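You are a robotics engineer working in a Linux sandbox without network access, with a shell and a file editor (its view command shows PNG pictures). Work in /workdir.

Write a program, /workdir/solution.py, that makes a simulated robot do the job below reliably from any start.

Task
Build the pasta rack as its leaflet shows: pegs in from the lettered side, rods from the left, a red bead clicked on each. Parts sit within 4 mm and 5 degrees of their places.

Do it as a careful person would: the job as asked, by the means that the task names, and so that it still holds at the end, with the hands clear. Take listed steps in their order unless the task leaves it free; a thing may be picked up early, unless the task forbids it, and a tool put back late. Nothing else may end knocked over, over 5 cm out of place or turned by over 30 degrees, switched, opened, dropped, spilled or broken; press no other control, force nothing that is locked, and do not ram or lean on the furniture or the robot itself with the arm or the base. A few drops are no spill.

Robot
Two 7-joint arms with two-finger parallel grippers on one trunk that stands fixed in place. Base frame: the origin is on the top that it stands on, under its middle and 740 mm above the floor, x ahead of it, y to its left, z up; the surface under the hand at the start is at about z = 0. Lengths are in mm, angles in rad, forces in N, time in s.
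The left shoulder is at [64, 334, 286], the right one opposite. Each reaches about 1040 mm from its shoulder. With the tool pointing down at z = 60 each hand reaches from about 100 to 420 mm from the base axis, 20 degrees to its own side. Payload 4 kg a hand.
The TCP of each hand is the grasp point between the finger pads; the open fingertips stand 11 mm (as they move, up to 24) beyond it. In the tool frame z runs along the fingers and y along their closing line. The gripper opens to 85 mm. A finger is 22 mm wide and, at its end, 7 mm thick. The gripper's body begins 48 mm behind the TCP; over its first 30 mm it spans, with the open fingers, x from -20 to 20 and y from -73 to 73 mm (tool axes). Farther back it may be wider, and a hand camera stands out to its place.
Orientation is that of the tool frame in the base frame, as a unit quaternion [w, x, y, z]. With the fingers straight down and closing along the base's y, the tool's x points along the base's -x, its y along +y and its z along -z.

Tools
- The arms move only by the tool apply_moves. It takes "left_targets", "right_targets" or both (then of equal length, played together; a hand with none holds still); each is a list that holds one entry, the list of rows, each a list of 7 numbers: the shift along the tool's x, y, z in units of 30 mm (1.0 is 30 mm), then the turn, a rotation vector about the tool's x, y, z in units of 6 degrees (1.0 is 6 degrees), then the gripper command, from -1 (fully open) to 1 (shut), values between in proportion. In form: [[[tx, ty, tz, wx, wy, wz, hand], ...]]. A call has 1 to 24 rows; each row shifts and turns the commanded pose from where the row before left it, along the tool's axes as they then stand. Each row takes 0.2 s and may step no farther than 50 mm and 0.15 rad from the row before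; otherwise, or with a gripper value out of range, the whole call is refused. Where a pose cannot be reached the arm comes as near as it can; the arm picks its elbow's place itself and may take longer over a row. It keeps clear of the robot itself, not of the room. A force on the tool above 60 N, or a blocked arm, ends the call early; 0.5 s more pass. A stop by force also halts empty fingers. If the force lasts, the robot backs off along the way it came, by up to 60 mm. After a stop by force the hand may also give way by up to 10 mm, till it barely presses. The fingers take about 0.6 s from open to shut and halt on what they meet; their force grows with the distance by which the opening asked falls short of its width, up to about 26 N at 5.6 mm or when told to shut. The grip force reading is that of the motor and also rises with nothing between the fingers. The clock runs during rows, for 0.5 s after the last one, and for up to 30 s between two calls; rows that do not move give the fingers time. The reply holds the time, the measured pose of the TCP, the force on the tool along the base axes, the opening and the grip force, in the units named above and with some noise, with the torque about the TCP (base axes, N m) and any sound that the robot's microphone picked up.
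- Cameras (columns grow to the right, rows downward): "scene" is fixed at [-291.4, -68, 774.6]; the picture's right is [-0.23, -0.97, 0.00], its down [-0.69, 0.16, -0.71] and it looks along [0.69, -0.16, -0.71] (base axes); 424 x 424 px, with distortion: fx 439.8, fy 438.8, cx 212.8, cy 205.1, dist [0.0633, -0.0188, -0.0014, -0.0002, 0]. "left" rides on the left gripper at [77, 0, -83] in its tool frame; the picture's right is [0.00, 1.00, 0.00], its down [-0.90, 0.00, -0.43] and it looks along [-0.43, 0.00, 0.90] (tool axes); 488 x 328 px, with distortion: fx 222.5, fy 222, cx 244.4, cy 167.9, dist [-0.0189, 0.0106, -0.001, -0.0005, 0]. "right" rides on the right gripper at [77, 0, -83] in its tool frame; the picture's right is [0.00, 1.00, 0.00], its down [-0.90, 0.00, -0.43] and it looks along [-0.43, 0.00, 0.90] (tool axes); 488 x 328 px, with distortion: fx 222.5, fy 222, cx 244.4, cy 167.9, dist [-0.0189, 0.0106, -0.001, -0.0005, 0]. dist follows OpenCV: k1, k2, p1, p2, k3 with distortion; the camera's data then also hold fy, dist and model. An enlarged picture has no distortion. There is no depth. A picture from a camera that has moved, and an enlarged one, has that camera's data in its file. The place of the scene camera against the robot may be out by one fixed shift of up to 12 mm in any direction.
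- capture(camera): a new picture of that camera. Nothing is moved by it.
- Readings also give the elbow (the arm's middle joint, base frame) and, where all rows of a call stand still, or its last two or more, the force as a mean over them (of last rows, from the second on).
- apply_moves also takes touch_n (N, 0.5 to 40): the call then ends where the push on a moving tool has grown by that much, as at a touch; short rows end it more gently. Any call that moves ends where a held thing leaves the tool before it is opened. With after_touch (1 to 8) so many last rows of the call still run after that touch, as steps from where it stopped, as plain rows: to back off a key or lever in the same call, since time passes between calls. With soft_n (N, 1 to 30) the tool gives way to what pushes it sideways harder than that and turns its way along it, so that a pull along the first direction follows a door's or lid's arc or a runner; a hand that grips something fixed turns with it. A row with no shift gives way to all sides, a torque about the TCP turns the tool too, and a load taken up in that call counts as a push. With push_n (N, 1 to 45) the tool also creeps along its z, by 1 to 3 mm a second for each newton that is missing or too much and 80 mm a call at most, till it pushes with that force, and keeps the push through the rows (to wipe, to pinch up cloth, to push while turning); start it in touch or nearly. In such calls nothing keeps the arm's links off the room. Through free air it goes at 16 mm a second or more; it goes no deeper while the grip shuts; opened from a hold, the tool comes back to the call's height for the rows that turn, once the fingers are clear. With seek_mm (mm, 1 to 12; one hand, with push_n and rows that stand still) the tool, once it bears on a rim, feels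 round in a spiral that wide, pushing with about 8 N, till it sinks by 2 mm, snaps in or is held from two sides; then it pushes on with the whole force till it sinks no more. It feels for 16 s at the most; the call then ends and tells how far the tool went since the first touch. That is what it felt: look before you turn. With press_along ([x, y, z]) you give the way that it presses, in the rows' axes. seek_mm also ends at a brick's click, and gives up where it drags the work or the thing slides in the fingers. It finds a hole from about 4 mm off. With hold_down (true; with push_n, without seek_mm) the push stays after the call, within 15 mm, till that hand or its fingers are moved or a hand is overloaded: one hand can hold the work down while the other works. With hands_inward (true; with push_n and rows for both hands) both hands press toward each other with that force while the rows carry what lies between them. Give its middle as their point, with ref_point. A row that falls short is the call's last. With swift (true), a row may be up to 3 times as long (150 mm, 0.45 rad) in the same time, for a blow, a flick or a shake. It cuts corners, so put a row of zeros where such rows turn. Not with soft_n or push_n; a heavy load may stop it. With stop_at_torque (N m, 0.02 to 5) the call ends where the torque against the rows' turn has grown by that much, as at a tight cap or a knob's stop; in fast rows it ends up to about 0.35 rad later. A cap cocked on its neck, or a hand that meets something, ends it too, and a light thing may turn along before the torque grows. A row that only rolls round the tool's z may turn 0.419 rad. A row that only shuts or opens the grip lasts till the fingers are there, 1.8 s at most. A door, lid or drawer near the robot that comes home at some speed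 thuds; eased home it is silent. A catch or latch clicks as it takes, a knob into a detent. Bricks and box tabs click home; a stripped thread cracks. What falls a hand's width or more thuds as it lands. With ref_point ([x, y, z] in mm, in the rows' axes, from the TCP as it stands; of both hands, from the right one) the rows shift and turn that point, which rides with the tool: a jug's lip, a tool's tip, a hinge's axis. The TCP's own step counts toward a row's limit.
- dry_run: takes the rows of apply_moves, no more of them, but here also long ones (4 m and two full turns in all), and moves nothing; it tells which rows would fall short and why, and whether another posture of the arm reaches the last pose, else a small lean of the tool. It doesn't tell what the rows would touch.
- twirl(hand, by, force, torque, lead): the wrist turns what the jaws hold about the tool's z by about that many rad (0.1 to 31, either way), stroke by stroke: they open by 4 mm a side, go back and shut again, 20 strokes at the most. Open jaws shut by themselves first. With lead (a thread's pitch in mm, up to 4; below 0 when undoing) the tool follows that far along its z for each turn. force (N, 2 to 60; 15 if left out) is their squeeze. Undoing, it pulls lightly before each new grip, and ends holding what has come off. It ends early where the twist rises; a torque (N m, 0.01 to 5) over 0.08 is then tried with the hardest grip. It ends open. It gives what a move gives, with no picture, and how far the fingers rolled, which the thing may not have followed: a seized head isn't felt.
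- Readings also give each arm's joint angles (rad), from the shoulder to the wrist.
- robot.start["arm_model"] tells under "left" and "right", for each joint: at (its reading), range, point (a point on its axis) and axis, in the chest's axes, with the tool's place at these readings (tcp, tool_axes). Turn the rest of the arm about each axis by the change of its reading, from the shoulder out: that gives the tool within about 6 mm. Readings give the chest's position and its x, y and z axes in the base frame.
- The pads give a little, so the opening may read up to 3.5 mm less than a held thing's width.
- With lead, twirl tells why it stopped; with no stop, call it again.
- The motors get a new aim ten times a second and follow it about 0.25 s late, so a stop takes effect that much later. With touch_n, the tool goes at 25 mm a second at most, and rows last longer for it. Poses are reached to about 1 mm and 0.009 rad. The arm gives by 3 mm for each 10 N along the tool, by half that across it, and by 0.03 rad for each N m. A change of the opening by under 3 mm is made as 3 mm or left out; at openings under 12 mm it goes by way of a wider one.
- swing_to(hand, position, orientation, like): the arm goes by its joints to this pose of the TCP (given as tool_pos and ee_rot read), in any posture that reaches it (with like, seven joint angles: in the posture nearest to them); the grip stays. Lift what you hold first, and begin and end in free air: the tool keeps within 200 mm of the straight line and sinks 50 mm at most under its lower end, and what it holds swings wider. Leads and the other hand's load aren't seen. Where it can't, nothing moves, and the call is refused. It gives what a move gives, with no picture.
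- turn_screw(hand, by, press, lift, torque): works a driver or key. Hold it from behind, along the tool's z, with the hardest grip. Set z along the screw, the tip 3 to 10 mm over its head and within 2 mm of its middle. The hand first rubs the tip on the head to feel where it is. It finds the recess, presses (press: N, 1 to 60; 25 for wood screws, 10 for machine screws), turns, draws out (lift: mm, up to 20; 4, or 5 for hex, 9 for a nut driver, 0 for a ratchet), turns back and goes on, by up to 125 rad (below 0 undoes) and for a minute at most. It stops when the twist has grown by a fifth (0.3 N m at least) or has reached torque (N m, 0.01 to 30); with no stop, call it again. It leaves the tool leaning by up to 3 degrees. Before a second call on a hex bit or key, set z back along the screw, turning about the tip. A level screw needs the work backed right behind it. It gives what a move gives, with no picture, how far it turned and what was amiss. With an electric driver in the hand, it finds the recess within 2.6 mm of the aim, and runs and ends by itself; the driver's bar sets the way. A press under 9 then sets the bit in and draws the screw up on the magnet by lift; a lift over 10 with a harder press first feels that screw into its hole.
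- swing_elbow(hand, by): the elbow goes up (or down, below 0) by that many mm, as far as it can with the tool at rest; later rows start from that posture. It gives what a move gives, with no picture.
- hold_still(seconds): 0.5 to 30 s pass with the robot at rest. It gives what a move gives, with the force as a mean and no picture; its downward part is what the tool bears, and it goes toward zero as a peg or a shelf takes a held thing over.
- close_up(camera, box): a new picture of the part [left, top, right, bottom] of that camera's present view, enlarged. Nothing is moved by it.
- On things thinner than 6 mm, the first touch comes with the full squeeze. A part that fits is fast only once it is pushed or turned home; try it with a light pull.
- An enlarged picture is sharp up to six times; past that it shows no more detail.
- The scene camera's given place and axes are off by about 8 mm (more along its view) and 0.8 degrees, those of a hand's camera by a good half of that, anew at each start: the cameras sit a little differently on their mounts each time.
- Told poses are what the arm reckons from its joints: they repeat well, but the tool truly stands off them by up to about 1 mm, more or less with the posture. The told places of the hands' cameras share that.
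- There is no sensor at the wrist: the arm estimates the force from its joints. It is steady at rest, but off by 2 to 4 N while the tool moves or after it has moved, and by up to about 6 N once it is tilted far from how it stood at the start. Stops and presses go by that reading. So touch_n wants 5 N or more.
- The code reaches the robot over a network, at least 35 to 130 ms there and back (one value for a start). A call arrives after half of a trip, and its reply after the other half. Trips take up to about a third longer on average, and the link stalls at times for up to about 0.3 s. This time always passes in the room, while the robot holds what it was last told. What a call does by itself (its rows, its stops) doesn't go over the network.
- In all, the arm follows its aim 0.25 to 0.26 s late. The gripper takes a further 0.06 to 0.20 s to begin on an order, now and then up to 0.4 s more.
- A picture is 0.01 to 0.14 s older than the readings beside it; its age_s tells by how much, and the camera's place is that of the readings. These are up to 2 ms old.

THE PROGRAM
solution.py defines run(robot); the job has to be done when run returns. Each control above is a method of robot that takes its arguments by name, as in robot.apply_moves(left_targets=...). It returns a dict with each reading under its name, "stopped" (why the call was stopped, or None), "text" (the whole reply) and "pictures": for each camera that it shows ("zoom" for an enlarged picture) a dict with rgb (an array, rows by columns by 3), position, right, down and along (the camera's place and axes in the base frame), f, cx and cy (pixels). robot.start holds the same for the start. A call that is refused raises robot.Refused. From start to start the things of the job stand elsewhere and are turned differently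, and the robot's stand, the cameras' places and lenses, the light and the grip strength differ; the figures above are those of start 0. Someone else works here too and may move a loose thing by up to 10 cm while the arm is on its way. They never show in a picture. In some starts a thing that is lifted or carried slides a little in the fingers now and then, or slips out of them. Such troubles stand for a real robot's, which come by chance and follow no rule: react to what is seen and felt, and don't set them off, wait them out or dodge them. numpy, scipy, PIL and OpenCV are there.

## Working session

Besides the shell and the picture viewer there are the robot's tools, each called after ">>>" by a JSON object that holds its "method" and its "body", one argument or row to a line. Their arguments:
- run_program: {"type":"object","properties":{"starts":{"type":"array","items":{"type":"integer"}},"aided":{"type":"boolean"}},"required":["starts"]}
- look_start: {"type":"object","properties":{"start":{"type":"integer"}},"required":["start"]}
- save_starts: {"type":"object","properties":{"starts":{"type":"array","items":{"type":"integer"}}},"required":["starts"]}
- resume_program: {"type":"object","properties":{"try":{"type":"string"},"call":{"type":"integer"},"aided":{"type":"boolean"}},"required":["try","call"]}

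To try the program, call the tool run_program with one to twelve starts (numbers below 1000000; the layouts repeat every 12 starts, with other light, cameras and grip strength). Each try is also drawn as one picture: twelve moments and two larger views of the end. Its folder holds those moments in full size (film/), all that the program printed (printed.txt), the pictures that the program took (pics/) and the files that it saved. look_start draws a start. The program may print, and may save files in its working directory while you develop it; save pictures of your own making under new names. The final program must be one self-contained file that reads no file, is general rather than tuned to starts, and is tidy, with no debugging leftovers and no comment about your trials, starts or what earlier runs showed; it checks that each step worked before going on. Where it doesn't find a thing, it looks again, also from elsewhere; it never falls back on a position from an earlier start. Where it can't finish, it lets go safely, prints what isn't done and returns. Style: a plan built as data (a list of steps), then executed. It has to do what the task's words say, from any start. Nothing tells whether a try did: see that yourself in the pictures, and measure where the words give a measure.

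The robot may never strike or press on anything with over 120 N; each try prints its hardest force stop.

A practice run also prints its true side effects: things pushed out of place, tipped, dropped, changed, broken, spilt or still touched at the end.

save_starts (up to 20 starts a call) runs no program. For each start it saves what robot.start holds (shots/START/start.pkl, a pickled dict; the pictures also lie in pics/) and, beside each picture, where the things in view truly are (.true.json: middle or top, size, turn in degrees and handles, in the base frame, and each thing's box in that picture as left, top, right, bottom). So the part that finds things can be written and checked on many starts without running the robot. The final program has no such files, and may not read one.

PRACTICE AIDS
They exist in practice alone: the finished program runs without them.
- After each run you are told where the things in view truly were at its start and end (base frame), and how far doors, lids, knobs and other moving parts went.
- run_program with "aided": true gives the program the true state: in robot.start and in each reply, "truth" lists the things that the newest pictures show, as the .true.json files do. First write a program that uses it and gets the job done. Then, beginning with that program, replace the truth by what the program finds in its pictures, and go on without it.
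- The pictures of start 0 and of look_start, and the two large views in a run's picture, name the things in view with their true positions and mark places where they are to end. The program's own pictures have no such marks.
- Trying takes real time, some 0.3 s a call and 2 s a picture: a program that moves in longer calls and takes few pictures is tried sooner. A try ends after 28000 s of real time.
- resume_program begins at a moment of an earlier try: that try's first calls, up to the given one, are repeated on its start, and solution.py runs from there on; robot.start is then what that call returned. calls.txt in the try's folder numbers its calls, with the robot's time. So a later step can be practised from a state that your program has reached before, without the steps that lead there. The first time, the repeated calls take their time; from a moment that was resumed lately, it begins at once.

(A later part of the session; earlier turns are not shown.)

```bash
cd /workdir; wc -l src/*.py; cat dev/b.sh dev/build.sh dev/lg.sh; cat dev/lib.py
```

```text
    99 src/a_geometry.py
   126 src/b_shapes.py
    89 src/b_shapes2.py
   248 src/c_fit.py
   307 src/d_arms.py
   308 src/e_rig.py
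   454 src/f_plan.py
   199 src/g_chart.py
   215 src/h_work.py
   244 src/i_survey.py
   397 src/j_fit.py
   292 src/k_build.py
  2978 total
#!/bin/bash
# b.sh [run-folder call]: the development build, resumed from a checkpoint if one is given
cd /workdir; dev/build.sh dev/proto.py dev/notes.py dev/y2.py
if [ -n "$1" ]; then echo "RESUME=('/workdir/runs/$1',$2)" >> solution.py; fi
#!/bin/bash
# build.sh [extra files]: joins the sources into solution.py
cd /workdir; cat src/*.py "$@" > solution.py; python3 -m py_compile solution.py
#!/bin/bash
# lg.sh run [from-call] [to-call]
awk -v a=${2:-0} -v b=${3:-99999} '{ if (match($0,/^#[0-9]+/)) n=substr($0,2,RLENGTH-1)+0; if (n>=a && n<=b) print }' /workdir/runs/$1/log.txt | grep -v " site \|^  [+-]\|^    \|calibrated\|orient\|=====" | sed 's/array//g; s/np.float64//g; s/stopped in row \([0-9]*\) ([a-z ]*): the force on the tool changed by as much as was asked[^|]*/TOUCH\1 /; s/  */ /g; s/| None | \[\]//' | cut -c1-${W:-170}
import glob,pickle,sys,time,json
for _f in sorted(glob.glob('/workdir/src/*.py')): exec(compile(open(_f).read(),_f,'exec'))
np.set_printoptions(precision=2, suppress=True, linewidth=170)
def draw(sights,sc=2,gamma=1):
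    v=sights[0].view
    im=cv2.resize((255*(v.rgb/255.)**gamma).astype(np.uint8),None,fx=sc,fy=sc,interpolation=cv2.INTER_CUBIC)
    for s in sights:
        p,_,_=s.outline()
        for u in v.pixels(carry(s.place(),p)): cv2.circle(im,tuple(int(a) for a in ((u+.5)*sc-.5)*16),16,(0,255,0),-1,cv2.LINE_AA,4)
        if hasattr(s,'target'):
            for u,e in zip(s.target,s.errors()):
                if abs(e)>1: cv2.circle(im,tuple(int(a) for a in ((u+.5)*sc-.5)*16),16,(255,0,255),-1,cv2.LINE_AA,4)
    return im
def mont(ims,cols,out='/tmp/m.png'):
    h=max(i.shape[0] for i in ims);w=max(i.shape[1] for i in ims)
    m=np.zeros((h*(-(-len(ims)//cols)),w*cols,3),np.uint8)
    for k,i in enumerate(ims): m[k//cols*h:k//cols*h+i.shape[0],k%cols*w:k%cols*w+i.shape[1]]=i if i.ndim==3 else i[...,None]
    cv2.imwrite(out,m[...,::-1])
def dimfit(sights,looses,make,dims,names,reaches=(2,1,1,.7,.7),sig=3):
    """joint fit of poses and dimensions (dev only)"""
    dims=np.array(dims,float)
    for reach in reaches:
        for s in sights: s.shape=make(dims)[s.key]
        fit(sights,looses,(reach,))
        for s in sights: s.match(reach)
        free=[(l,k) for l in looses for k in range(6) if l.leeway[k]>0]
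        err=lambda: np.concatenate([s.errors() for s in sights]); e=err(); J=[]
        for l,k in free:
            l.d[k]+=.01;J.append((err()-e)/.01);l.d[k]-=.01
        for k in range(len(dims)):
            d=dims.copy();d[k]+=.002;new=make(d);col=[]
            for s in sights:
                eye=inv(s.place())[:3,3]
                P=np.vstack([new[s.key].marks[:,:3],new[s.key].outline(eye)[0]])
                if not len(s.points): continue
                from scipy.spatial import cKDTree
                idx=cKDTree(P).query(s.points)[1]; old=s.points; e0=s.errors(); ok=np.linalg.norm(P[idx]-old,axis=1)<.01
                s.points=P[idx]; col.append((s.errors()-e0)/.002*ok); s.points=old
            J.append(np.concatenate(col))
        J=np.array(J).T; lee=np.r_[[l.leeway[k] for l,k in free],[sig]*len(dims)]; now=np.r_[[l.d[k] for l,k in free],np.zeros(len(dims))]
        sc=np.concatenate([np.full(len(s.points),s.scale) for s in sights]);tr=np.concatenate([s.trust for s in sights]); st=np.zeros(len(lee))
        for sh in (1,.6,.4,.3,.25):
            w=tr/(1.5+.6*sc)**2/(1+((e+J@st)/np.maximum(sh*reach*sc,.6))**2)**2
            H=J.T@(J*w[:,None])+np.diag(lee**-2); st=-np.linalg.solve(H,J.T@(w*e)+now/lee**2)
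        for (l,k),c in zip(free,st): l.d[k]+=c
        dims+=st[len(free):]
    for s in sights: s.shape=make(dims)[s.key]
    print('support',fit(sights,looses,(.7,)))
    for n,d,s in zip(names,dims,np.sqrt(np.diag(np.linalg.inv(H)))[len(free):]): print('  %s %.2f +- %.2f'%(n,d,s))
    return dims
def vload(d):
    v=View.__new__(View); v.__dict__.update(d); v.mount=Loose(d['mount'],[0]*6); v.slack=Loose(np.eye(4),(0.3,0.3,0.3,.06,.06,.06)); return v
def picload(path):
    p=json.load(open(path+'.json')); p['rgb']=cv2.imread(path+'.png')[...,::-1].copy(); return p
class Shot:
    Refused=Exception
    def __init__(s,n): s.start=pickle.load(open('/workdir/shots/%d/start.pkl'%n,'rb'))
exec(open('/workdir/dev/notes.py').read())
class Stub:
    Refused=Exception; n=0
    def __init__(s,start): s.start=start
def load_views(path):
    start,dumps,reading=pickle.load(open(path,'rb')); rig=Rig(Stub(start)); rig.reading=reading; views=[]
    for d in dumps:
        v=vload(d); v.mount=rig.mounts[v.hand]; views.append(v)
    return rig,views
def chartpic(views,things,z=16):
    sh,w=layer(views,z); im=np.dstack([sh[...,1]*255,sh[...,0]*255,(w>0)*120]).astype(np.uint8); im=cv2.resize(im,None,fx=2,fy=2)
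    for t in things:
        for c,h in t.shape.boxes:
            p=carry(t.T,c+h*np.array(list(itertools.product((-1,1),repeat=3))))[:,:2]
            cv2.polylines(im,[cv2.convexHull((((p-CORNER)/CELL+.5)*2)[:,::-1].astype(np.int32))],True,(0,200,0),1)
    return im[::-1,::-1]
def load_world(d,views=True):
    w=pickle.load(open(d+'/world.pkl','rb')); rig,vs=load_views(d+'/views.pkl')
    for h,m in w['mounts'].items(): rig.mounts[h].d[:]=m
    rig.things=[Thing(k,T) for k,T in w['things']]; rig.walls,rig.edges=w['walls'],w['edges']
    return rig,vs
def load_ck(run,n):
    d='/workdir/runs/'+run
    st=pickle.load(open('%s/ck/%04d.pkl'%(d,n),'rb')); b=Builder(Stub(pickle.load(open(d+'/start.pkl','rb')))); rig=b.rig
    rig.things=[Thing(k,T) for k,T in st['things']]; b.rack.update({n:rig.things[i] for n,i in st['rack'].items()}); b.done=[PLAN[i] for i in st['done']]
    b.place=st['place']
    for k in 'walls edges aim bias asked reading random'.split(): setattr(rig,k,st[k])
    for h,(m,doubt) in st['mounts'].items(): rig.mounts[h].d[:]=m; rig.mounts[h].doubt[:]=doubt
    return b
class Fake:
    """kinematic stand-in for swings"""
    class Refused(Exception): pass
    def __init__(s,rig): s.rig=rig; s.start=rig.robot.start; s.n=0; s.travel=0; rig.robot=s; RIG[0]=None
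    def set(s,hand,q):
        r=dict(s.rig.reading,stopped=None,text=''); T=s.rig.arms[hand].tool(np.array(q)[None])[0]; x,y,z,w=Rotation.from_matrix(T[:3,:3]).as_quat()
        s.travel+=np.abs(np.array(q)-s.rig.joints(hand)).max(); r[hand+'_joint angles']=list(q); r[hand+'_tool_pos']=T[:3,3]; r[hand+'_ee_rot']=[w,x,y,z]; s.n+=1; return r
    def swing_to(s,hand,position,orientation,like): return s.set(hand,like)
    def hold_still(s,seconds): return dict(s.rig.reading,stopped=None,text='')
```

```bash
cd /workdir; cat src/a_geometry.py src/d_arms.py
```

```text
"""Builds the pasta rack: posts, pegs, cross bars, rods and beads, in the leaflet's order.

Lengths are in mm and poses are 4 x 4 matrices. In the foot's frame x runs from left to right
as seen from the lettered side, y away from that side and z up.
"""
import functools
import itertools
from collections import Counter, namedtuple

import cv2
import numpy as np
from scipy.spatial.transform import Rotation

HANDS = ("left", "right")
X, Y, Z = np.eye(3)
NO_BALLS = np.zeros((0, 4))


class Trouble(Exception):
    """A step went wrong in a way that another attempt may mend."""


# ------------------------------------------------------------------ geometry

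def unit(v):
    v = np.asarray(v, float)
    return v / np.linalg.norm(v, axis=-1, keepdims=True)


def pose(position=(0, 0, 0), axes=None):
    T = np.eye(4)
    T[:3, 3] = position
    if axes is not None:
        T[:3, :3] = axes
    return T


def shift(x=0.0, y=0.0, z=0.0):
    return pose((x, y, z))


def turn(axis, degrees):
    return pose(axes=cv2.Rodrigues(np.asarray(axis, float) * np.radians(degrees))[0])


def twist(d):
    """The pose for three shifts and a rotation vector in degrees."""
    return pose(d[:3], cv2.Rodrigues(np.radians(d[3:]))[0])


def untwist(T):
    return np.r_[T[:3, 3], np.degrees(Rotation.from_matrix(T[:3, :3]).as_rotvec())]


def inv(T):
    return pose(-T[:3, :3].T @ T[:3, 3], T[:3, :3].T)


def carry(T, points):
    return np.asarray(points, float) @ T[:3, :3].T + T[:3, 3]


def moved(T, by):
    """T shifted along the base's axes."""
    return pose(by) @ T


def facing(position, z, x):
    """A pose with its z along z and its x as near to x as can be."""
    z = unit(z)
    x = unit(x - z * np.dot(x, z))
    return pose(position, np.column_stack([x, np.cross(z, x), z]))


def between(A, B, share):
    d = untwist(inv(A) @ B)
    return A @ twist(d * share)


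def apart(A, B):
    """Distance in mm and angle in degrees from one pose to another."""
    d = untwist(inv(A) @ B)
    return np.linalg.norm(d[:3]), np.linalg.norm(d[3:])


def heading(v):
    return np.degrees(np.arctan2(v[1], v[0]))


def on_table(x, y, yaw, z=0.0):
    return shift(x, y, z) @ turn(Z, yaw)


def first_of(results):
    return next(filter(None, results), None)


def other(hand):
    return HANDS[1 - HANDS.index(hand)]


# ------------------------------------------------------------------ the arms' kinematics and bulk

WRIST = 309.5
LIMIT_MARGIN = 0.12
TRUNK = np.array([(0, 0, 25, 55), (-73, 0, 104, 40), (-35, 0, 98, 34), (0, 0, 65, 45), (35, 0, 98, 33), (62, 0, 98, 33)]
                 + [(20 - 0.22 * z, 0, z, 24 + 0.02 * z) for z in range(110, 1300, 40)], float)
BEHIND_TRUNK = np.array([(-130 - 0.22 * z, 0, z, 150) for z in range(480, 1300, 160)], float)
BERTH, SHOULDER_EASE = 55.0, 5.0


def hand_balls(opening):
    """Balls (x, y, z, radius) in the tool's frame that fill the hand."""
    tip, pad = tip_reach(opening), opening / 2
    outer = np.array([0, 53.5 + 0.11 * opening, -64 - 0.22 * opening])
    knuckle, root = np.array([0, pad + 26, tip - 53]), np.array([0, 13, -78])
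    finger = [(x, pad + 3.5, tip - 3.5, 3.8) for x in (-7.5, 0, 7.5)]
    finger += [(x, pad + 6.5, tip - z, 7.2) for x in (-4.5, 4.5) for z in (12, 22, 32)]
    finger += [(*(knuckle + (outer - knuckle) * s), 10.5) for s in (0, 0.25, 0.5, 0.75, 1)]
    finger += [(*(np.array([x, pad + 7.5, tip - 43]) * (1 - s) + s * (root + x * X)), 8)
               for x in (-9, 9) for s in (0, 0.25, 0.5)]
    finger += [(0, pad + 16, tip - 49, 10), (0, 22, -72, 23), (64, 33, -151, 24), (-40, 12, -100, 23)]
    finger = np.array(finger, float)
    body = [(0, 0, -68, 23), (0, 0, -122, 48), (83, 0, -96, 25), (55, 0, -112, 15), (64, 0, -151, 22)]
    body += [(0, 0, z, 48) for z in (-165, -200, -235, -270)]
    return np.vstack([finger, finger * (1, -1, 1, 1), body])


def spin(axis, angles):
    K = np.cross(np.eye(3), axis)
    return np.eye(3) + np.sin(angles)[:, None, None] * K + (1 - np.cos(angles))[:, None, None] * (K @ K)


class Arm:
    """One arm's kinematics, for many postures at once."""

    def __init__(self, model, chest):
        self.at = np.array(model["at"])
        self.low, self.high = np.array(model["range"]).T
        self.axis = unit(np.array(model["axis"]) @ chest[:3, :3].T)
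        self.point = carry(chest, model["point"])
        axes = Rotation.from_matrix(np.array(model["tool_axes"]).T).as_matrix()
        self.home = chest @ pose(model["tcp"], axes)
        self.shoulder = np.r_[self.point[0, :2], self.point[1, 2]]
        self.upper, self.fore = (np.linalg.norm(self.point[k + 2] - self.point[k]) for k in (1, 3))
        turns, _ = self.links(np.zeros((1, 7)))
        upright = np.array([turns[k][0] @ self.axis[k] for k in range(7)])
        self.sense = np.sign([upright[k, 1 if k % 2 else 2] for k in range(7)])
        self.upright = self.tool(np.zeros((1, 7)))[0, :3, :3]
        self.column = np.array([(*self.shoulder[:2], z, 52) for z in range(20, 240, 35)] + [(*self.shoulder, 70)])

    def links(self, q):
        R, t, turns, shifts = np.eye(3)[None], np.zeros((1, 3)), [], []
        for k in range(7):
            step = spin(self.axis[k], q[:, k] - self.at[k])
            t = t + (R @ (self.point[k] - step @ self.point[k])[..., None])[..., 0]
            R = R @ step
            turns.append(R)
            shifts.append(t)
        return turns, shifts

    def tool(self, q, links=None):
        turns, shifts = links or self.links(q)
        T = np.tile(np.eye(4), (len(q), 1, 1))
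        T[:, :3, :3], T[:, :3, 3] = turns[6], shifts[6]
        return T @ self.home

    def solve(self, T, q, rounds=6):
        """The postures nearest to q that put the tool at T, and which of them truly do."""
        for k in range(rounds + 1):
            turns, shifts = links = self.links(q)
            now = self.tool(q, links)
            error = np.hstack([(T[:3, 3] - now[:, :3, 3]) / 300,
                               0.5 * np.cross(now[:, :3, :3], T[:3, :3], axis=-2).sum(-1)])
            if k == rounds or np.abs(error).max() < 3e-4:
                break
            axes = np.stack([R @ a for R, a in zip(turns, self.axis)], 1)
            points = np.stack([R @ p + t for R, t, p in zip(turns, shifts, self.point)], 1)
            J = np.concatenate([np.cross(axes, now[:, None, :3, 3] - points) / 300, axes], 2)
            pull = np.linalg.solve(J.transpose(0, 2, 1) @ J + 1e-3 * np.eye(6), error[..., None])
            q = q + np.clip((J @ pull)[..., 0], -0.3, 0.3)
        return q, (np.abs(error).max(1) < 3e-3) & (self.room(q) > 0)

    def room(self, q):
        """How far the postures stay from the joints' limits, beyond a margin."""
        return np.minimum(q - self.low, self.high - q).min(-1) - LIMIT_MARGIN

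    def stretch(self, T):
        """How awkward the wrist's distance from the shoulder is: 0 at best, 1 at the limits."""
        span = np.linalg.norm(T[..., :3, 3] - WRIST * T[..., :3, 2] - self.shoulder, axis=-1)
        least = np.sqrt(self.upper ** 2 + self.fore ** 2 + 2 * self.upper * self.fore * np.cos(self.high[3] - LIMIT_MARGIN))
        most = self.upper + self.fore - 12
        return ((2 * span - least - most) / (most - least)) ** 4

    def postures(self, T, swivels=(0, -20, 20, -40, 40, -65, 65)):
        """Postures for a tool pose, with the elbow swung by these angles from its highest place."""
        reach = T[:3, 3] - WRIST * T[:3, 2] - self.shoulder
        span = np.linalg.norm(reach)
        if not abs(self.upper - self.fore) + 20 < span < self.upper + self.fore - 12:
            return np.zeros((0, 7))
        axes = facing(X, reach, Z + 1e-3 * X)[:3, :3]
        ahead = (self.upper ** 2 - self.fore ** 2 + span ** 2) / (2 * span)
        swivel, shoulder, wrist = np.array(list(itertools.product(np.radians(swivels), (1, -1), (1, -1)))).T
        elbow = ahead * axes[:, 2] + np.sqrt(self.upper ** 2 - ahead ** 2) * (
            np.cos(swivel)[:, None] * axes[:, 0] + np.sin(swivel)[:, None] * axes[:, 1])
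        R, angles = np.eye(3)[None], []
        for way, sign in ((elbow, shoulder), (reach - elbow, 1), (T[:3, :3] @ self.upright.T[:, 2], wrist)):
            local = (R.transpose(0, 2, 1) @ unit(way)[..., None])[..., 0]
            angles += [np.arctan2(sign * local[:, 1], sign * local[:, 0]), sign * np.arccos(np.clip(local[:, 2], -1, 1))]
            R = R @ spin(Z, angles[-2]) @ spin(Y, angles[-1])
        rest = R.transpose(0, 2, 1) @ T[:3, :3] @ self.upright.T
        q = np.column_stack(angles + [np.arctan2(rest[:, 1, 0], rest[:, 0, 0])]) * self.sense
        q, good = self.solve(T, q[self.room(q) > -0.1]) if (self.room(q) > -0.1).any() else (q, np.zeros(len(q), bool))
        return q[good]

    def balls(self, q, tool_balls):
        """Centres and radii of the balls that fill the arm's links and what its tool bears."""
        turns, shifts = links = self.links(q)
        shoulder, elbow, wrist = (turns[k] @ self.point[k] + shifts[k] for k in (1, 3, 5))
        limbs = [shoulder + (elbow - shoulder) * s for s in np.linspace(0.15, 1, 7)]
        limbs += [elbow + (wrist - elbow) * s for s in np.linspace(0.2, 1, 6)]
        T = self.tool(q, links)
        borne = tool_balls[:, :3] @ T[:, :3, :3].transpose(0, 2, 1) + T[:, None, :3, 3]
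        radii = np.r_[62, 56, 54, 54, 56, 62, 72, 60, 52, 48, 48, 50, 58, tool_balls[:, 3]]
        return np.concatenate([np.stack(limbs, 1), borne], 1), radii


LIMB_BALLS = 13


def box_gaps(box, centres, radii):
    """How far each ball stays from a placed box."""
    beyond = np.abs(carry(box[0], centres)) - box[1]
    return np.linalg.norm(np.maximum(beyond, 0), axis=-1) + np.minimum(beyond.max(-1), 0) - radii


def ball_gaps(centres, radii, balls):
    """How far each ball stays from the nearest of some others."""
    square = (centres ** 2).sum(-1)[..., None] - 2 * centres @ balls[:, :3].T + (balls[:, :3] ** 2).sum(-1)
    return (np.sqrt(np.maximum(square, 0)) - balls[:, 3]).min(-1, initial=np.inf) - radii


class Space:
    """The room that one arm has among boxes, walls and other balls.

    Its tool bears the hand's balls and the load's; the load may touch the boxes called mates.
    """

    def __init__(self, arm, hand, load, boxes, mates, walls, others):
        self.arm, self.tool_balls, self.walls, self.others = arm, np.vstack([hand, load]), walls, others
        self.bare = LIMB_BALLS + len(hand)
        self.boxes = [(box, np.inf) for box in boxes] + [(box, self.bare) for box in mates]
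        self.top = max((box[2][1][2] for box, _ in self.boxes), default=0)

    def surroundings(self, centres, radii, first=0):
        """For each set of balls, its least distance from the table, the walls and the boxes."""
        padded = radii + np.where(radii > 40, 10, 0)
        gaps = centres[..., 2] - radii + np.where(np.arange(len(radii)) + first < self.bare, 0.5, 6)
        for normal, offset in self.walls:
            gaps = np.minimum(gaps, offset - centres @ normal - padded)
        rows, columns = np.nonzero(centres[..., 2] - padded < self.top + 30)
        near, size, least = centres[rows, columns], padded[columns], gaps[rows, columns]
        if len(near):
            reach = size[:, None] + 30
            lowest, highest = near - reach, near + reach
            bottom, top = lowest.min(0), highest.max(0)
            for box, limit in self.boxes:
                low, high = box[2]
                if (top > low).all() and (bottom < high).all():
                    close = np.nonzero(((highest > low) & (lowest < high)).all(1) & (columns + first < limit))[0]
                    least[close] = np.minimum(least[close], box_gaps(box, near[close], size[close]))
            gaps[rows, columns] = least
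        return gaps.min(1)

    def tool_clearance(self, poses):
        """The clearance of the hand and its load alone, at each of the tool's poses."""
        poses = np.array(poses)
        centres = self.tool_balls[:, :3] @ poses[:, :3, :3].transpose(0, 2, 1) + poses[:, None, :3, 3]
        return self.surroundings(centres, self.tool_balls[:, 3], LIMB_BALLS)

    def gaps(self, q):
        """For each posture, its distance from the things and from its own arm, and that from the rest of the robot."""
        centres, radii = self.arm.balls(q, self.tool_balls)
        own = np.linalg.norm(centres[:, LIMB_BALLS:, None] - centres[:, None, :8], axis=-1) - radii[:8]
        near = np.min([self.surroundings(centres, radii), (own.min(2) - radii[LIMB_BALLS:]).min(1),
                       ball_gaps(centres[:, 8:], radii[8:], self.arm.column).min(1) - 8], 0)
        others = ball_gaps(centres, radii, self.others) - 14
        others[:, :2] *= SHOULDER_EASE
        return np.column_stack([near, others.min(1)])

    def clearance(self, q):
        return np.minimum(self.gaps(q).min(1), 30)

    def hop(self, start, goal, longest):
        """The next posture on the way to goal: a swing may not dip far, and must be short near the rest of the robot."""
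        for count in range(int(np.abs(goal - start).max() / longest) + 1, 50):
            q = np.linspace(start, start + (goal - start) / count, 9)
            tool, limbs = self.arm.tool(q)[:, 2, 3], self.arm.balls(q, NO_BALLS)[0][:, 6:, 2].min(1)
            ends = min(tool[0], tool[-1])
            roomy = np.abs(q[-1] - start).max() < 0.12 or self.gaps(q)[:, 1].min() > BERTH - 10
            if roomy and tool.min() > ends - 25 and limbs.min() > min(ends + 5, limbs[0] - 30):
                break
        return goal if count == 1 else q[-1]

    def follow(self, poses, starts=None):
        """Postures along straight moves through the poses: (postures, step, joint), and a cost for each."""
        path = [poses[0]]
        for a, b in zip(poses, poses[1:]):
            far, angle = apart(a, b)
            count = int(max(far / 25, angle / 8)) + 1
            path += [glide(a, b, (k + 1) / count) for k in range(count)]
        q = self.arm.postures(poses[0]) if starts is None else starts
        trail, least = q[:, None][:, :0], np.full(len(q), np.inf)
        for T in path:
            if not len(q):
                break
            new, good = self.arm.solve(T, q)
            least = np.minimum(least, self.clearance(new))
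            good &= (least > 0) & (np.abs(new - q).max(1) < 0.5)
            trail, q, least = np.concatenate([trail, new[:, None]], 1)[good], new[good], least[good]
        if not len(q):
            return trail, least
        strain = np.maximum(0.35 - self.arm.room(trail).min(1), 0) * 4
        strain += np.maximum(0.3 - np.abs(trail[..., 5]).min(1), 0) * 4 + np.maximum(0.6 - trail[..., 3].min(1), 0) * 4
        return trail, strain + np.maximum(12 - least, 0) * 0.15 + np.abs(trail[:, -1] - trail[:, 0]).max(1) * 0.5

    def route(self, start, goal, random, margins=(22, BERTH), fence=None, known=None):
        """Postures from start to goal with clear straight swings between them, or None.

        fence, if given, tells how far places of the tool lie within the bounds that it has to keep to.
        """
        def gaps(q):
            return np.column_stack([self.gaps(q), fence(self.arm.tool(q)[:, :3, 3]) if fence else np.full(len(q), np.inf)])

        ends, margins = np.array([start, goal]), (*margins, 0)
        spare = np.minimum(gaps(ends) - 1.5, margins)

        def clear(a, b):
            q = np.linspace(a, b, int(np.abs(b - a).max() / 0.035) + 2)
            away = np.abs(q[:, None] - ends).max(2, keepdims=True)
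            needed = np.minimum((spare + 60 * np.maximum(away - 0.05, 0)).min(1), margins)
            return all((gaps(q[k::4]) >= needed[k::4]).all() for k in (2, 0, 1, 3) if len(q) > k)

        for way in ([start, goal], known):
            if way and all(clear(a, b) for a, b in zip(way, way[1:])):
                return way
        trees = [[[start]], [[goal]]]
        low, high = self.arm.low + LIMIT_MARGIN, self.arm.high - LIMIT_MARGIN
        for attempt in range(1400):
            mine, theirs = trees[attempt % 2], trees[1 - attempt % 2]
            aim = np.clip(start + (goal - start) * random.random() + random.normal(0, 0.25 + attempt % 700 / 400, 7), low, high)
            trail = min(mine, key=lambda t: np.linalg.norm(t[-1] - aim))
            new = trail[-1] + (aim - trail[-1]) * min(1, 0.6 / np.linalg.norm(aim - trail[-1]))
            if clear(trail[-1], new):
                mine.append(trail + [new])
                link = min(theirs, key=lambda t: np.linalg.norm(t[-1] - new))
                if clear(new, link[-1]):
                    way = (trail + [new] + link[::-1])[::1 if attempt % 2 == 0 else -1]
                    return shorten(way, clear, random)
        return None


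def glide(A, B, share):
    """The pose part of the way along a straight, evenly turning move."""
    return pose(A[:3, 3] + (B[:3, 3] - A[:3, 3]) * share, between(A, B, share)[:3, :3])


def shorten(way, clear, random):
    for _ in range(12):
        k = 0
        while k < len(way) - 2:
            if clear(way[k], way[k + 2]):
                del way[k + 1]
            else:
                k += 1
        if len(way) > 2:
            k = random.integers(1, len(way) - 1)
            new = way[k] + (way[k - 1] + way[k + 1] - 2 * way[k]) * 0.2
            if clear(way[k - 1], new) and clear(new, way[k + 1]):
                way[k] = new
    return way


def placed_boxes(shape, T, margin=0.0):
    """A shape's boxes as the clearance test wants them."""
    boxes = []
    for centre, half in shape.boxes:
        frame, extent = T @ pose(centre), np.abs(T[:3, :3]) @ (half + margin)
        boxes.append((inv(frame), half + margin, (frame[:3, 3] - extent, frame[:3, 3] + extent)))
    return boxes


def boxes_of(things):
    return [box for thing in things for box in placed_boxes(thing.shape, thing.T)]


def filling_balls(load):
    """Balls that fill a load: a thing and its pose in the tool's frame."""
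    balls = [np.zeros((0, 4))]
    for centre, half in load[0].shape.boxes if load else ():
        radius = min(half.min(), 15)
        spacing = max(radius, 8) * (1 if np.median(half) < 40 else 2.5)
        axes = [np.linspace(radius - h, h - radius, int(np.ceil((h - radius) / spacing)) + 1) for h in half]
        points = carry(load[1], centre + np.array(list(itertools.product(*axes))))
        balls.append(np.column_stack([points, np.full(len(points), radius)]))
    return np.vstack(balls)
```

```bash
cd /workdir; cat src/e_rig.py
```

```text
# ------------------------------------------------------------------ driving the robot

OPEN, LONGEST_HOP, CEILING = 85.0, 0.9, 390.0
Way = namedtuple("Way", "hand poses trail cost")


class Rig:
    """The robot's arms and cameras, and what is known of the things round them."""

    def __init__(self, robot):
        self.robot, self.reading, self.heard = robot, robot.start, ""
        chest = pose(robot.start["chest position"], Rotation.from_matrix(np.array(robot.start["chest axes"]).T).as_matrix())
        self.arms = {hand: Arm(robot.start["arm_model"][hand], chest) for hand in HANDS}
        self.mounts = {hand: Loose(np.eye(4), (5, 5, 12, 0.6, 0.6, 0.6)) for hand in HANDS}
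        self.lens = {hand: inv(self.tool(hand)) @ View(robot.start["pictures"][hand], None).told for hand in HANDS}
        for lens in self.lens.values():
            lens[1, 3] = 0.0
        self.aim = {hand: self.tool(hand) for hand in HANDS}
        self.bias = {hand: np.eye(4) for hand in HANDS}
        self.asked = {hand: OPEN for hand in HANDS}
        self.load = {hand: None for hand in HANDS}
        self.things, self.walls, self.edges, self.busy = [], [], [], set()
        self.random = np.random.default_rng(0)

    # readings

    def tool(self, hand):
        w, x, y, z = self.reading[hand + "_ee_rot"]
        return pose(self.reading[hand + "_tool_pos"], Rotation.from_quat([x, y, z, w]).as_matrix())

    def sighted(self, hand):
        """The tool's pose as its camera reckons it."""
        return self.tool(hand) @ self.bias[hand]

    def joints(self, hand):
        return np.array(self.reading[hand + "_joint angles"])

    def opening(self, hand):
        return self.reading[hand + "_grip_width"]

    def force(self, hand):
        return np.array(self.reading[hand + "_wrist_force"])

    def call(self, name, **arguments):
        self.reading = getattr(self.robot, name)(**arguments)
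        self.heard += "".join(line for line in self.reading["text"].splitlines() if line.startswith("heard"))
        return self.reading["stopped"]

    # room

    def body(self, hand, q=None):
        """The balls that fill an arm with its load, as it stands or in the given postures."""
        q = self.joints(hand)[None] if q is None else q
        borne = np.vstack([hand_balls(self.opening(hand)), filling_balls(self.load[hand])])
        centres, radii = self.arms[hand].balls(q, borne)
        return np.column_stack([centres.reshape(-1, 3), np.tile(radii, len(q))])

    def fixed(self, hand):
        """The other arm's balls, if it is busy and can't make room."""
        return self.body(other(hand)) if other(hand) in self.busy else NO_BALLS

    def space(self, hand, opening=None, load=None, things=None, mates=(), partner=NO_BALLS):
        """The room for one arm among things; partner holds the other arm's balls, if it is to count."""
        held = [entry[0] for entry in (load, *self.load.values()) if entry]
        things = [thing for thing in (self.things if things is None else things) if thing not in held]
        boxes, touched = (boxes_of(thing for thing in things if (thing in mates) == wanted) for wanted in (False, True))
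        column = self.arms[other(hand)].column
        others = [TRUNK, BEHIND_TRUNK, column, column[-1] + (0, 0, 45, -5), partner]
        opening = self.opening(hand) if opening is None else opening
        return Space(self.arms[hand], hand_balls(opening), filling_balls(load), boxes, touched, self.walls, np.vstack(others))

    def over_table(self, points):
        """How far points lie within the low air over the open table, where a part that falls can be picked up again."""
        gaps = [offset - 130 - points @ normal for normal, offset in self.edges] + [CEILING - points[:, 2]]
        gaps += [box_gaps(boxes_of([t])[0], points * (1, 1, 0), 70) for t in self.things if t.kind == "leaflet"]
        stands = np.vstack([TRUNK[:6], *(arm.column[0] for arm in self.arms.values())]) * (1, 1, 0, 1)
        return np.min(gaps + [ball_gaps(points * (1, 1, 0), 40, stands)], 0)

    def fences(self, hand):
        return [self.over_table, None] if self.load[hand] else [None]

    def way(self, hand, poses, space, starts=None, since=None):
        """The best posture for straight moves through the poses, coming from the present one or that given; or None."""
        trail, cost = space.follow(poses, starts)
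        if not len(trail):
            return None
        arm = self.arms[hand]
        elbow = arm.balls(trail[:, 0], np.zeros((0, 4)))[0][:, 6]
        cost = cost + (arm.shoulder[2] + arm.upper - elbow[:, 2]) / 300
        swing = 0.3 * np.abs(trail[:, 0] - self.joints(hand)) if since is None else 0.6 * np.abs(trail[:, 0] - since)
        cost = cost + swing.max(1) + 0.1 * np.abs(trail[:, 0, [0, 2, 4]]).sum(1)
        return Way(hand, poses, trail[cost.argmin()], cost.min())

    # moves

    def rows(self, hand, poses, step, count=None):
        rows, now = [], self.aim[hand]
        for target in poses:
            far, angle = apart(now, target)
            steps, start = count or int(max(far / step, angle / min(6, step / 4))) + 1, now
            for k in range(steps):
                new = glide(start, target, (k + 1) / steps)
                d = untwist(inv(now) @ new)
                rows.append(([float(v) for v in np.r_[d[:3] / 30, d[3:] / 6, 1 - 2 * self.asked[hand] / OPEN]], new))
                now = new
        return rows

    def play(self, rows, **options):
        """Plays each hand's rows together, and tells why they were stopped, if they were."""
        for k in range(0, len(next(iter(rows.values()))), 24):
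            targets = {hand + "_targets": [[row for row, _ in part[k:k + 24]]] for hand, part in rows.items()}
            stopped = self.call("apply_moves", **targets, **options)
            for hand, part in rows.items():
                aim = part[k:k + 24][-1][1]
                astray = stopped or "push_n" in options or apart(aim, self.tool(hand))[0] > 15
                self.aim[hand] = self.tool(hand) if astray else aim
            if stopped and "left the tool" in stopped:
                note("slip at", [self.tool(h)[:3, 3].round() for h in HANDS if self.load[h]])
                raise Trouble("a part slipped out of the fingers")
            if stopped:
                return stopped
        return None

    def slide(self, hand, *poses, step=30, **options):
        """Moves the tool straight through the poses."""
        return self.play({hand: self.rows(hand, poses, step)}, **options)

    def trimmed(self, hand, T):
        """The aim that brings the tool, as its camera reckons it, to T."""
        return T @ inv(self.bias[hand])

    def settle(self, hand, T, point):
        """Moves the tool to T, and shifts it till a point that rides on it is where T puts it."""
        aim = self.trimmed(hand, T)
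        for _ in range(4):
            self.slide(hand, aim, step=6)
            error = carry(T, point) - carry(self.sighted(hand), point)
            if np.linalg.norm(error) < 0.55:
                break
            aim = moved(aim, np.clip(error, -3, 3) * 0.8)
        return self.aim[hand]

    def grip(self, hand, opening):
        self.asked[hand] = opening
        self.play({hand: self.rows(hand, [self.aim[hand]], 30)})
        return self.opening(hand)

    def swing(self, hand, T, q):
        x, y, z, w = Rotation.from_matrix(T[:3, :3]).as_quat()
        stopped = self.call("swing_to", hand=hand, position=[float(v) for v in T[:3, 3]],
                            orientation=[float(v) for v in (w, x, y, z)], like=[float(v) for v in q])
        self.aim[hand] = self.tool(hand) if stopped else T
        return stopped

    def crowding(self, hand, q, balls):
        """How much an arm, in a posture, is in the way of the balls."""
        body = self.body(hand, q[None])
        gaps = ball_gaps(body[:, :3], body[:, 3], balls)
        return np.maximum(BERTH + 15 - gaps[2:], 0).max() + 10 * np.maximum(15 - gaps, 0).max()

    def travel(self, way, clear=NO_BALLS):
        """Takes an arm through free air to a way's first pose; the other arm makes room for it and for the balls given."""
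        hand, partner, route = way.hand, other(way.hand), None
        if partner not in self.busy:
            space = self.space(hand, load=self.load[hand])
            route = first_of(space.route(self.joints(hand), way.trail[0], self.random, fence=fence) for fence in self.fences(hand))
            swept = [np.linspace(a, b, int(np.abs(b - a).max() / 0.12) + 2) for a, b in zip(route or [], (route or [])[1:])]
            needed = np.vstack([self.body(hand, way.trail[::2]), clear])
            self.park(partner, needed, self.body(hand, np.vstack(swept)) if swept else NO_BALLS)
        if not self.reach(hand, way.trail[0], way.poses[0], route):
            raise Trouble("no clear route for the %s arm" % hand)

    def park(self, hand, needed=None, wanted=NO_BALLS):
        """Puts an arm up, out of the way of the needed balls and, if it can be, of the wanted ones; unless it is so already."""
        arm, now = self.arms[hand], self.joints(hand)
        choices = np.array([(a, b * sign, 0 if sign > 0 else np.sign(now[2]) * 2.8, c, now[4] / 2, d, now[6])
                            for a in np.linspace(-2.8, 2.8, 15) for b in (-0.6, -0.3, 0.15, 0.5) for sign in (1, -1)
                            for c in (0.9, 1.5) for d in (1.2, -1.2)])
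        space = self.space(hand, load=self.load[hand], partner=self.body(other(hand)))

        def cost(q):
            crowding = 0 if needed is None else self.crowding(hand, q, needed) + min(self.crowding(hand, q, wanted), 60)
            return crowding / 6 + np.abs(q - now).max() + 0.3 * np.abs(q - now).sum()

        if needed is None or cost(now) > 1:
            choices = choices[(space.clearance(choices) > 29) & (arm.tool(choices)[:, 2, 3] > 400)]
            for q in sorted([*choices] + [now] * (needed is not None), key=cost)[:6]:
                if q is now or self.reach(hand, q, arm.tool(q[None])[0]):
                    return
            raise Trouble("no place to rest the %s arm" % hand)

    def reach(self, hand, q, end, route=None):
        """Brings an arm to a posture, by the given route if that is clear; tells whether it got there."""
        for margins, fence in itertools.product(((22, BERTH), (22, 20), (12, 8)), self.fences(hand)):
            space = self.space(hand, load=self.load[hand], partner=self.body(other(hand)))
            found = space.route(self.joints(hand), q, self.random, margins, fence, route)
            if found and self.follow(hand, found, end, space):
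                return True
            route = None if found else route
        return False

    def follow(self, hand, route, end, space):
        """Swings along a route in hops, shorter ones where they are refused; tells whether the arm kept to it."""
        arm, now, longest = self.arms[hand], route[0], LONGEST_HOP
        for corner in route[1:]:
            while now is not corner:
                q = space.hop(now, corner, longest)
                try:
                    stopped = self.swing(hand, end if q is route[-1] else arm.tool(q[None])[0], q)
                except self.robot.Refused:
                    note("refused", self, hand, q)
                    longest = min(np.abs(q - now).max() / 1.9, 0.25)
                    if longest < 0.03:
                        return False
                    continue
                if stopped:
                    note("slip at", self.tool(hand)[:3, 3].round())
                    raise Trouble("the %s arm was stopped on its way: %s" % (hand, stopped))
                if np.abs(self.joints(hand) - q).max() > 0.25: note("astray", self, hand, q)
                if np.abs(self.joints(hand) - q).max() > 0.5:
                    return False
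                now, longest = q, min(1.3 * longest, LONGEST_HOP)
        return True

    # pictures

    def view(self, picture, hand):
        """The view for a picture just taken, by a hand's camera or else by the fixed one."""
        balls = [self.body(h)[:LIMB_BALLS if h == hand else None] for h in HANDS] + [TRUNK] + [arm.column for arm in self.arms.values()]
        if hand not in HANDS:
            return View(picture, Loose(pose(), np.zeros(6)), balls=np.vstack(balls))
        view = View(picture, self.mounts[hand], hand, self.lens[hand], self.opening(hand), np.vstack(balls))
        self.bias[hand] = shift(*(inv(self.tool(hand)) @ view.tool)[:3, 3])
        return view

    def would_see(self, hand, points, opening, load=None):
        """Which points, given in the tool's frame, the hand's camera sees past its fingers and its load."""
        lens, whole = self.lens[hand] @ self.mounts[hand].T, View(self.robot.start["pictures"][hand], None)
        shows = whole.inside(whole.pixels(carry(inv(lens), points)), 15)
        boxes = finger_boxes(opening) + (placed_boxes(load[0].shape, load[1]) if load else [])
        return shows & ~behind_boxes(lens[:3, 3], points, boxes, 1.5)

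    def look(self, hand, points=None, border=15):
        """A picture from a hand's camera, enlarged to the given points with a border in mm."""
        if points is not None:
            whole = View(self.robot.start["pictures"][hand], None)
            points = np.linspace(points, np.mean(points, 0), 6).reshape(-1, 3)
            seen = carry(inv(self.tool(hand) @ self.lens[hand] @ self.mounts[hand].T), points)
            uv = whole.pixels(seen)
            uv, pad = uv[uv[:, 0] > -1e3], border * whole.f[0] / max(np.median(seen[:, 2]), 50)
            if len(uv):
                size = np.array([whole.width, whole.height])
                low, high = np.clip(uv.min(0) - pad, 0, size), np.clip(uv.max(0) + pad, 0, size)
                span = size * np.clip(((high - low) / size).max(), 0.2, 1)
                low = np.clip((low + high - span) / 2, 0, size - span)
                if span[0] < 0.9 * size[0]:
                    box = [int(v) for v in np.r_[low, low + span]]
                    return self.view(self.robot.close_up(camera=hand, box=box)["pictures"]["zoom"], hand)
        return self.view(self.robot.capture(camera=hand)["pictures"][hand], hand)

    def eye(self, hand):
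        return carry(self.tool(hand), self.lens[hand][:3, 3])

    def in_view(self, hand, T, q, points, balls):
        """Whether the hand's camera would see all the points from the tool pose T, past the robot and the leaflet."""
        eye = carry(T, self.lens[hand][:3, 3])
        balls = [balls, TRUNK] + [arm.column for arm in self.arms.values()] + ([] if q is None else [self.body(hand, q[None])[:LIMB_BALLS]])
        hidden = behind_balls(eye, points, np.vstack(balls)) | behind_boxes(eye, points, boxes_of(t for t in self.things if t.kind == "leaflet"))
        return not hidden.any() and self.would_see(hand, carry(inv(T), points), self.opening(hand), self.load[hand]).all()

    def vantage(self, hand, points, distances, slopes=(45, 60, 75, 89), avoid=NO_BALLS, dislike=lambda axes, along: 0):
        """The way to a pose from which the hand's camera sees the points, or None.

        dislike rates the camera's axes and its lines of sight, many at once; the arm keeps clear of the balls to avoid.
        """
        fixed, now, middle = self.fixed(hand), self.tool(hand), (points.min(0) + points.max(0)) / 2
        space = self.space(hand, load=self.load[hand], partner=np.vstack([fixed, avoid + (0, 0, 0, 10)]))
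        eyes = [(turn(Z, bearing) @ turn(Y, 90 + slope), distance) for slope in slopes for distance in distances
                for bearing in range(0, 360, 30 if slope < 80 else 360)]
        aims = [(turn(Z, roll) @ turn(X, -14) @ turn(Y, aside) @ inv(self.lens[hand] @ self.mounts[hand].T), abs(aside) / 100)
                for roll in range(0, 360, 45) for aside in (0, -24, 24)]
        poses = np.array([pose(middle) @ T @ shift(z=-distance) for T, distance in eyes])[:, None] @ np.array([T for T, _ in aims])
        costs = np.add.outer([distance / min(distances) for _, distance in eyes], [cost for _, cost in aims])
        poses, stretch, ways = poses.reshape(-1, 4, 4), self.arms[hand].stretch(poses).ravel(), []
        costs = costs.ravel() + stretch + np.linalg.norm(poses[:, :3, 3] - now[:3, 3], axis=1) / 600
        costs += (3 - (poses[:, :3, :3] * now[:3, :3]).sum((1, 2))) / 5 + dislike((poses @ self.lens[hand])[:, :3, :3], unit(
            middle - (poses @ self.lens[hand])[:, :3, 3]))
        usable = np.nonzero((stretch < 1) & (costs < 50))[0]
        usable = usable[space.tool_clearance(poses[usable]) > 20] if len(usable) else usable
        for k in usable[np.argsort(costs[usable])]:
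            way = self.in_view(hand, poses[k], None, points, fixed) and self.way(hand, [poses[k]], space)
            if way and self.in_view(hand, poses[k], way.trail[0], points, fixed):
                ways.append(way._replace(cost=way.cost + 2 * costs[k]))
            if len(ways) == 6:
                break
        return min(ways, key=lambda way: way.cost, default=None)

    def watch(self, hand, points, distances, **options):
        """Brings the hand's camera to where it sees the points, and tells whether there is such a place."""
        way = self.vantage(hand, points, distances, **options)
        if not way:
            return False
        lines = np.linspace(points, carry(way.poses[0], self.lens[hand][:3, 3]), 8).reshape(-1, 3)
        self.travel(way, np.column_stack([lines, np.full(len(lines), 10)]))
        self.call("hold_still", seconds=0.5)
        return True
```

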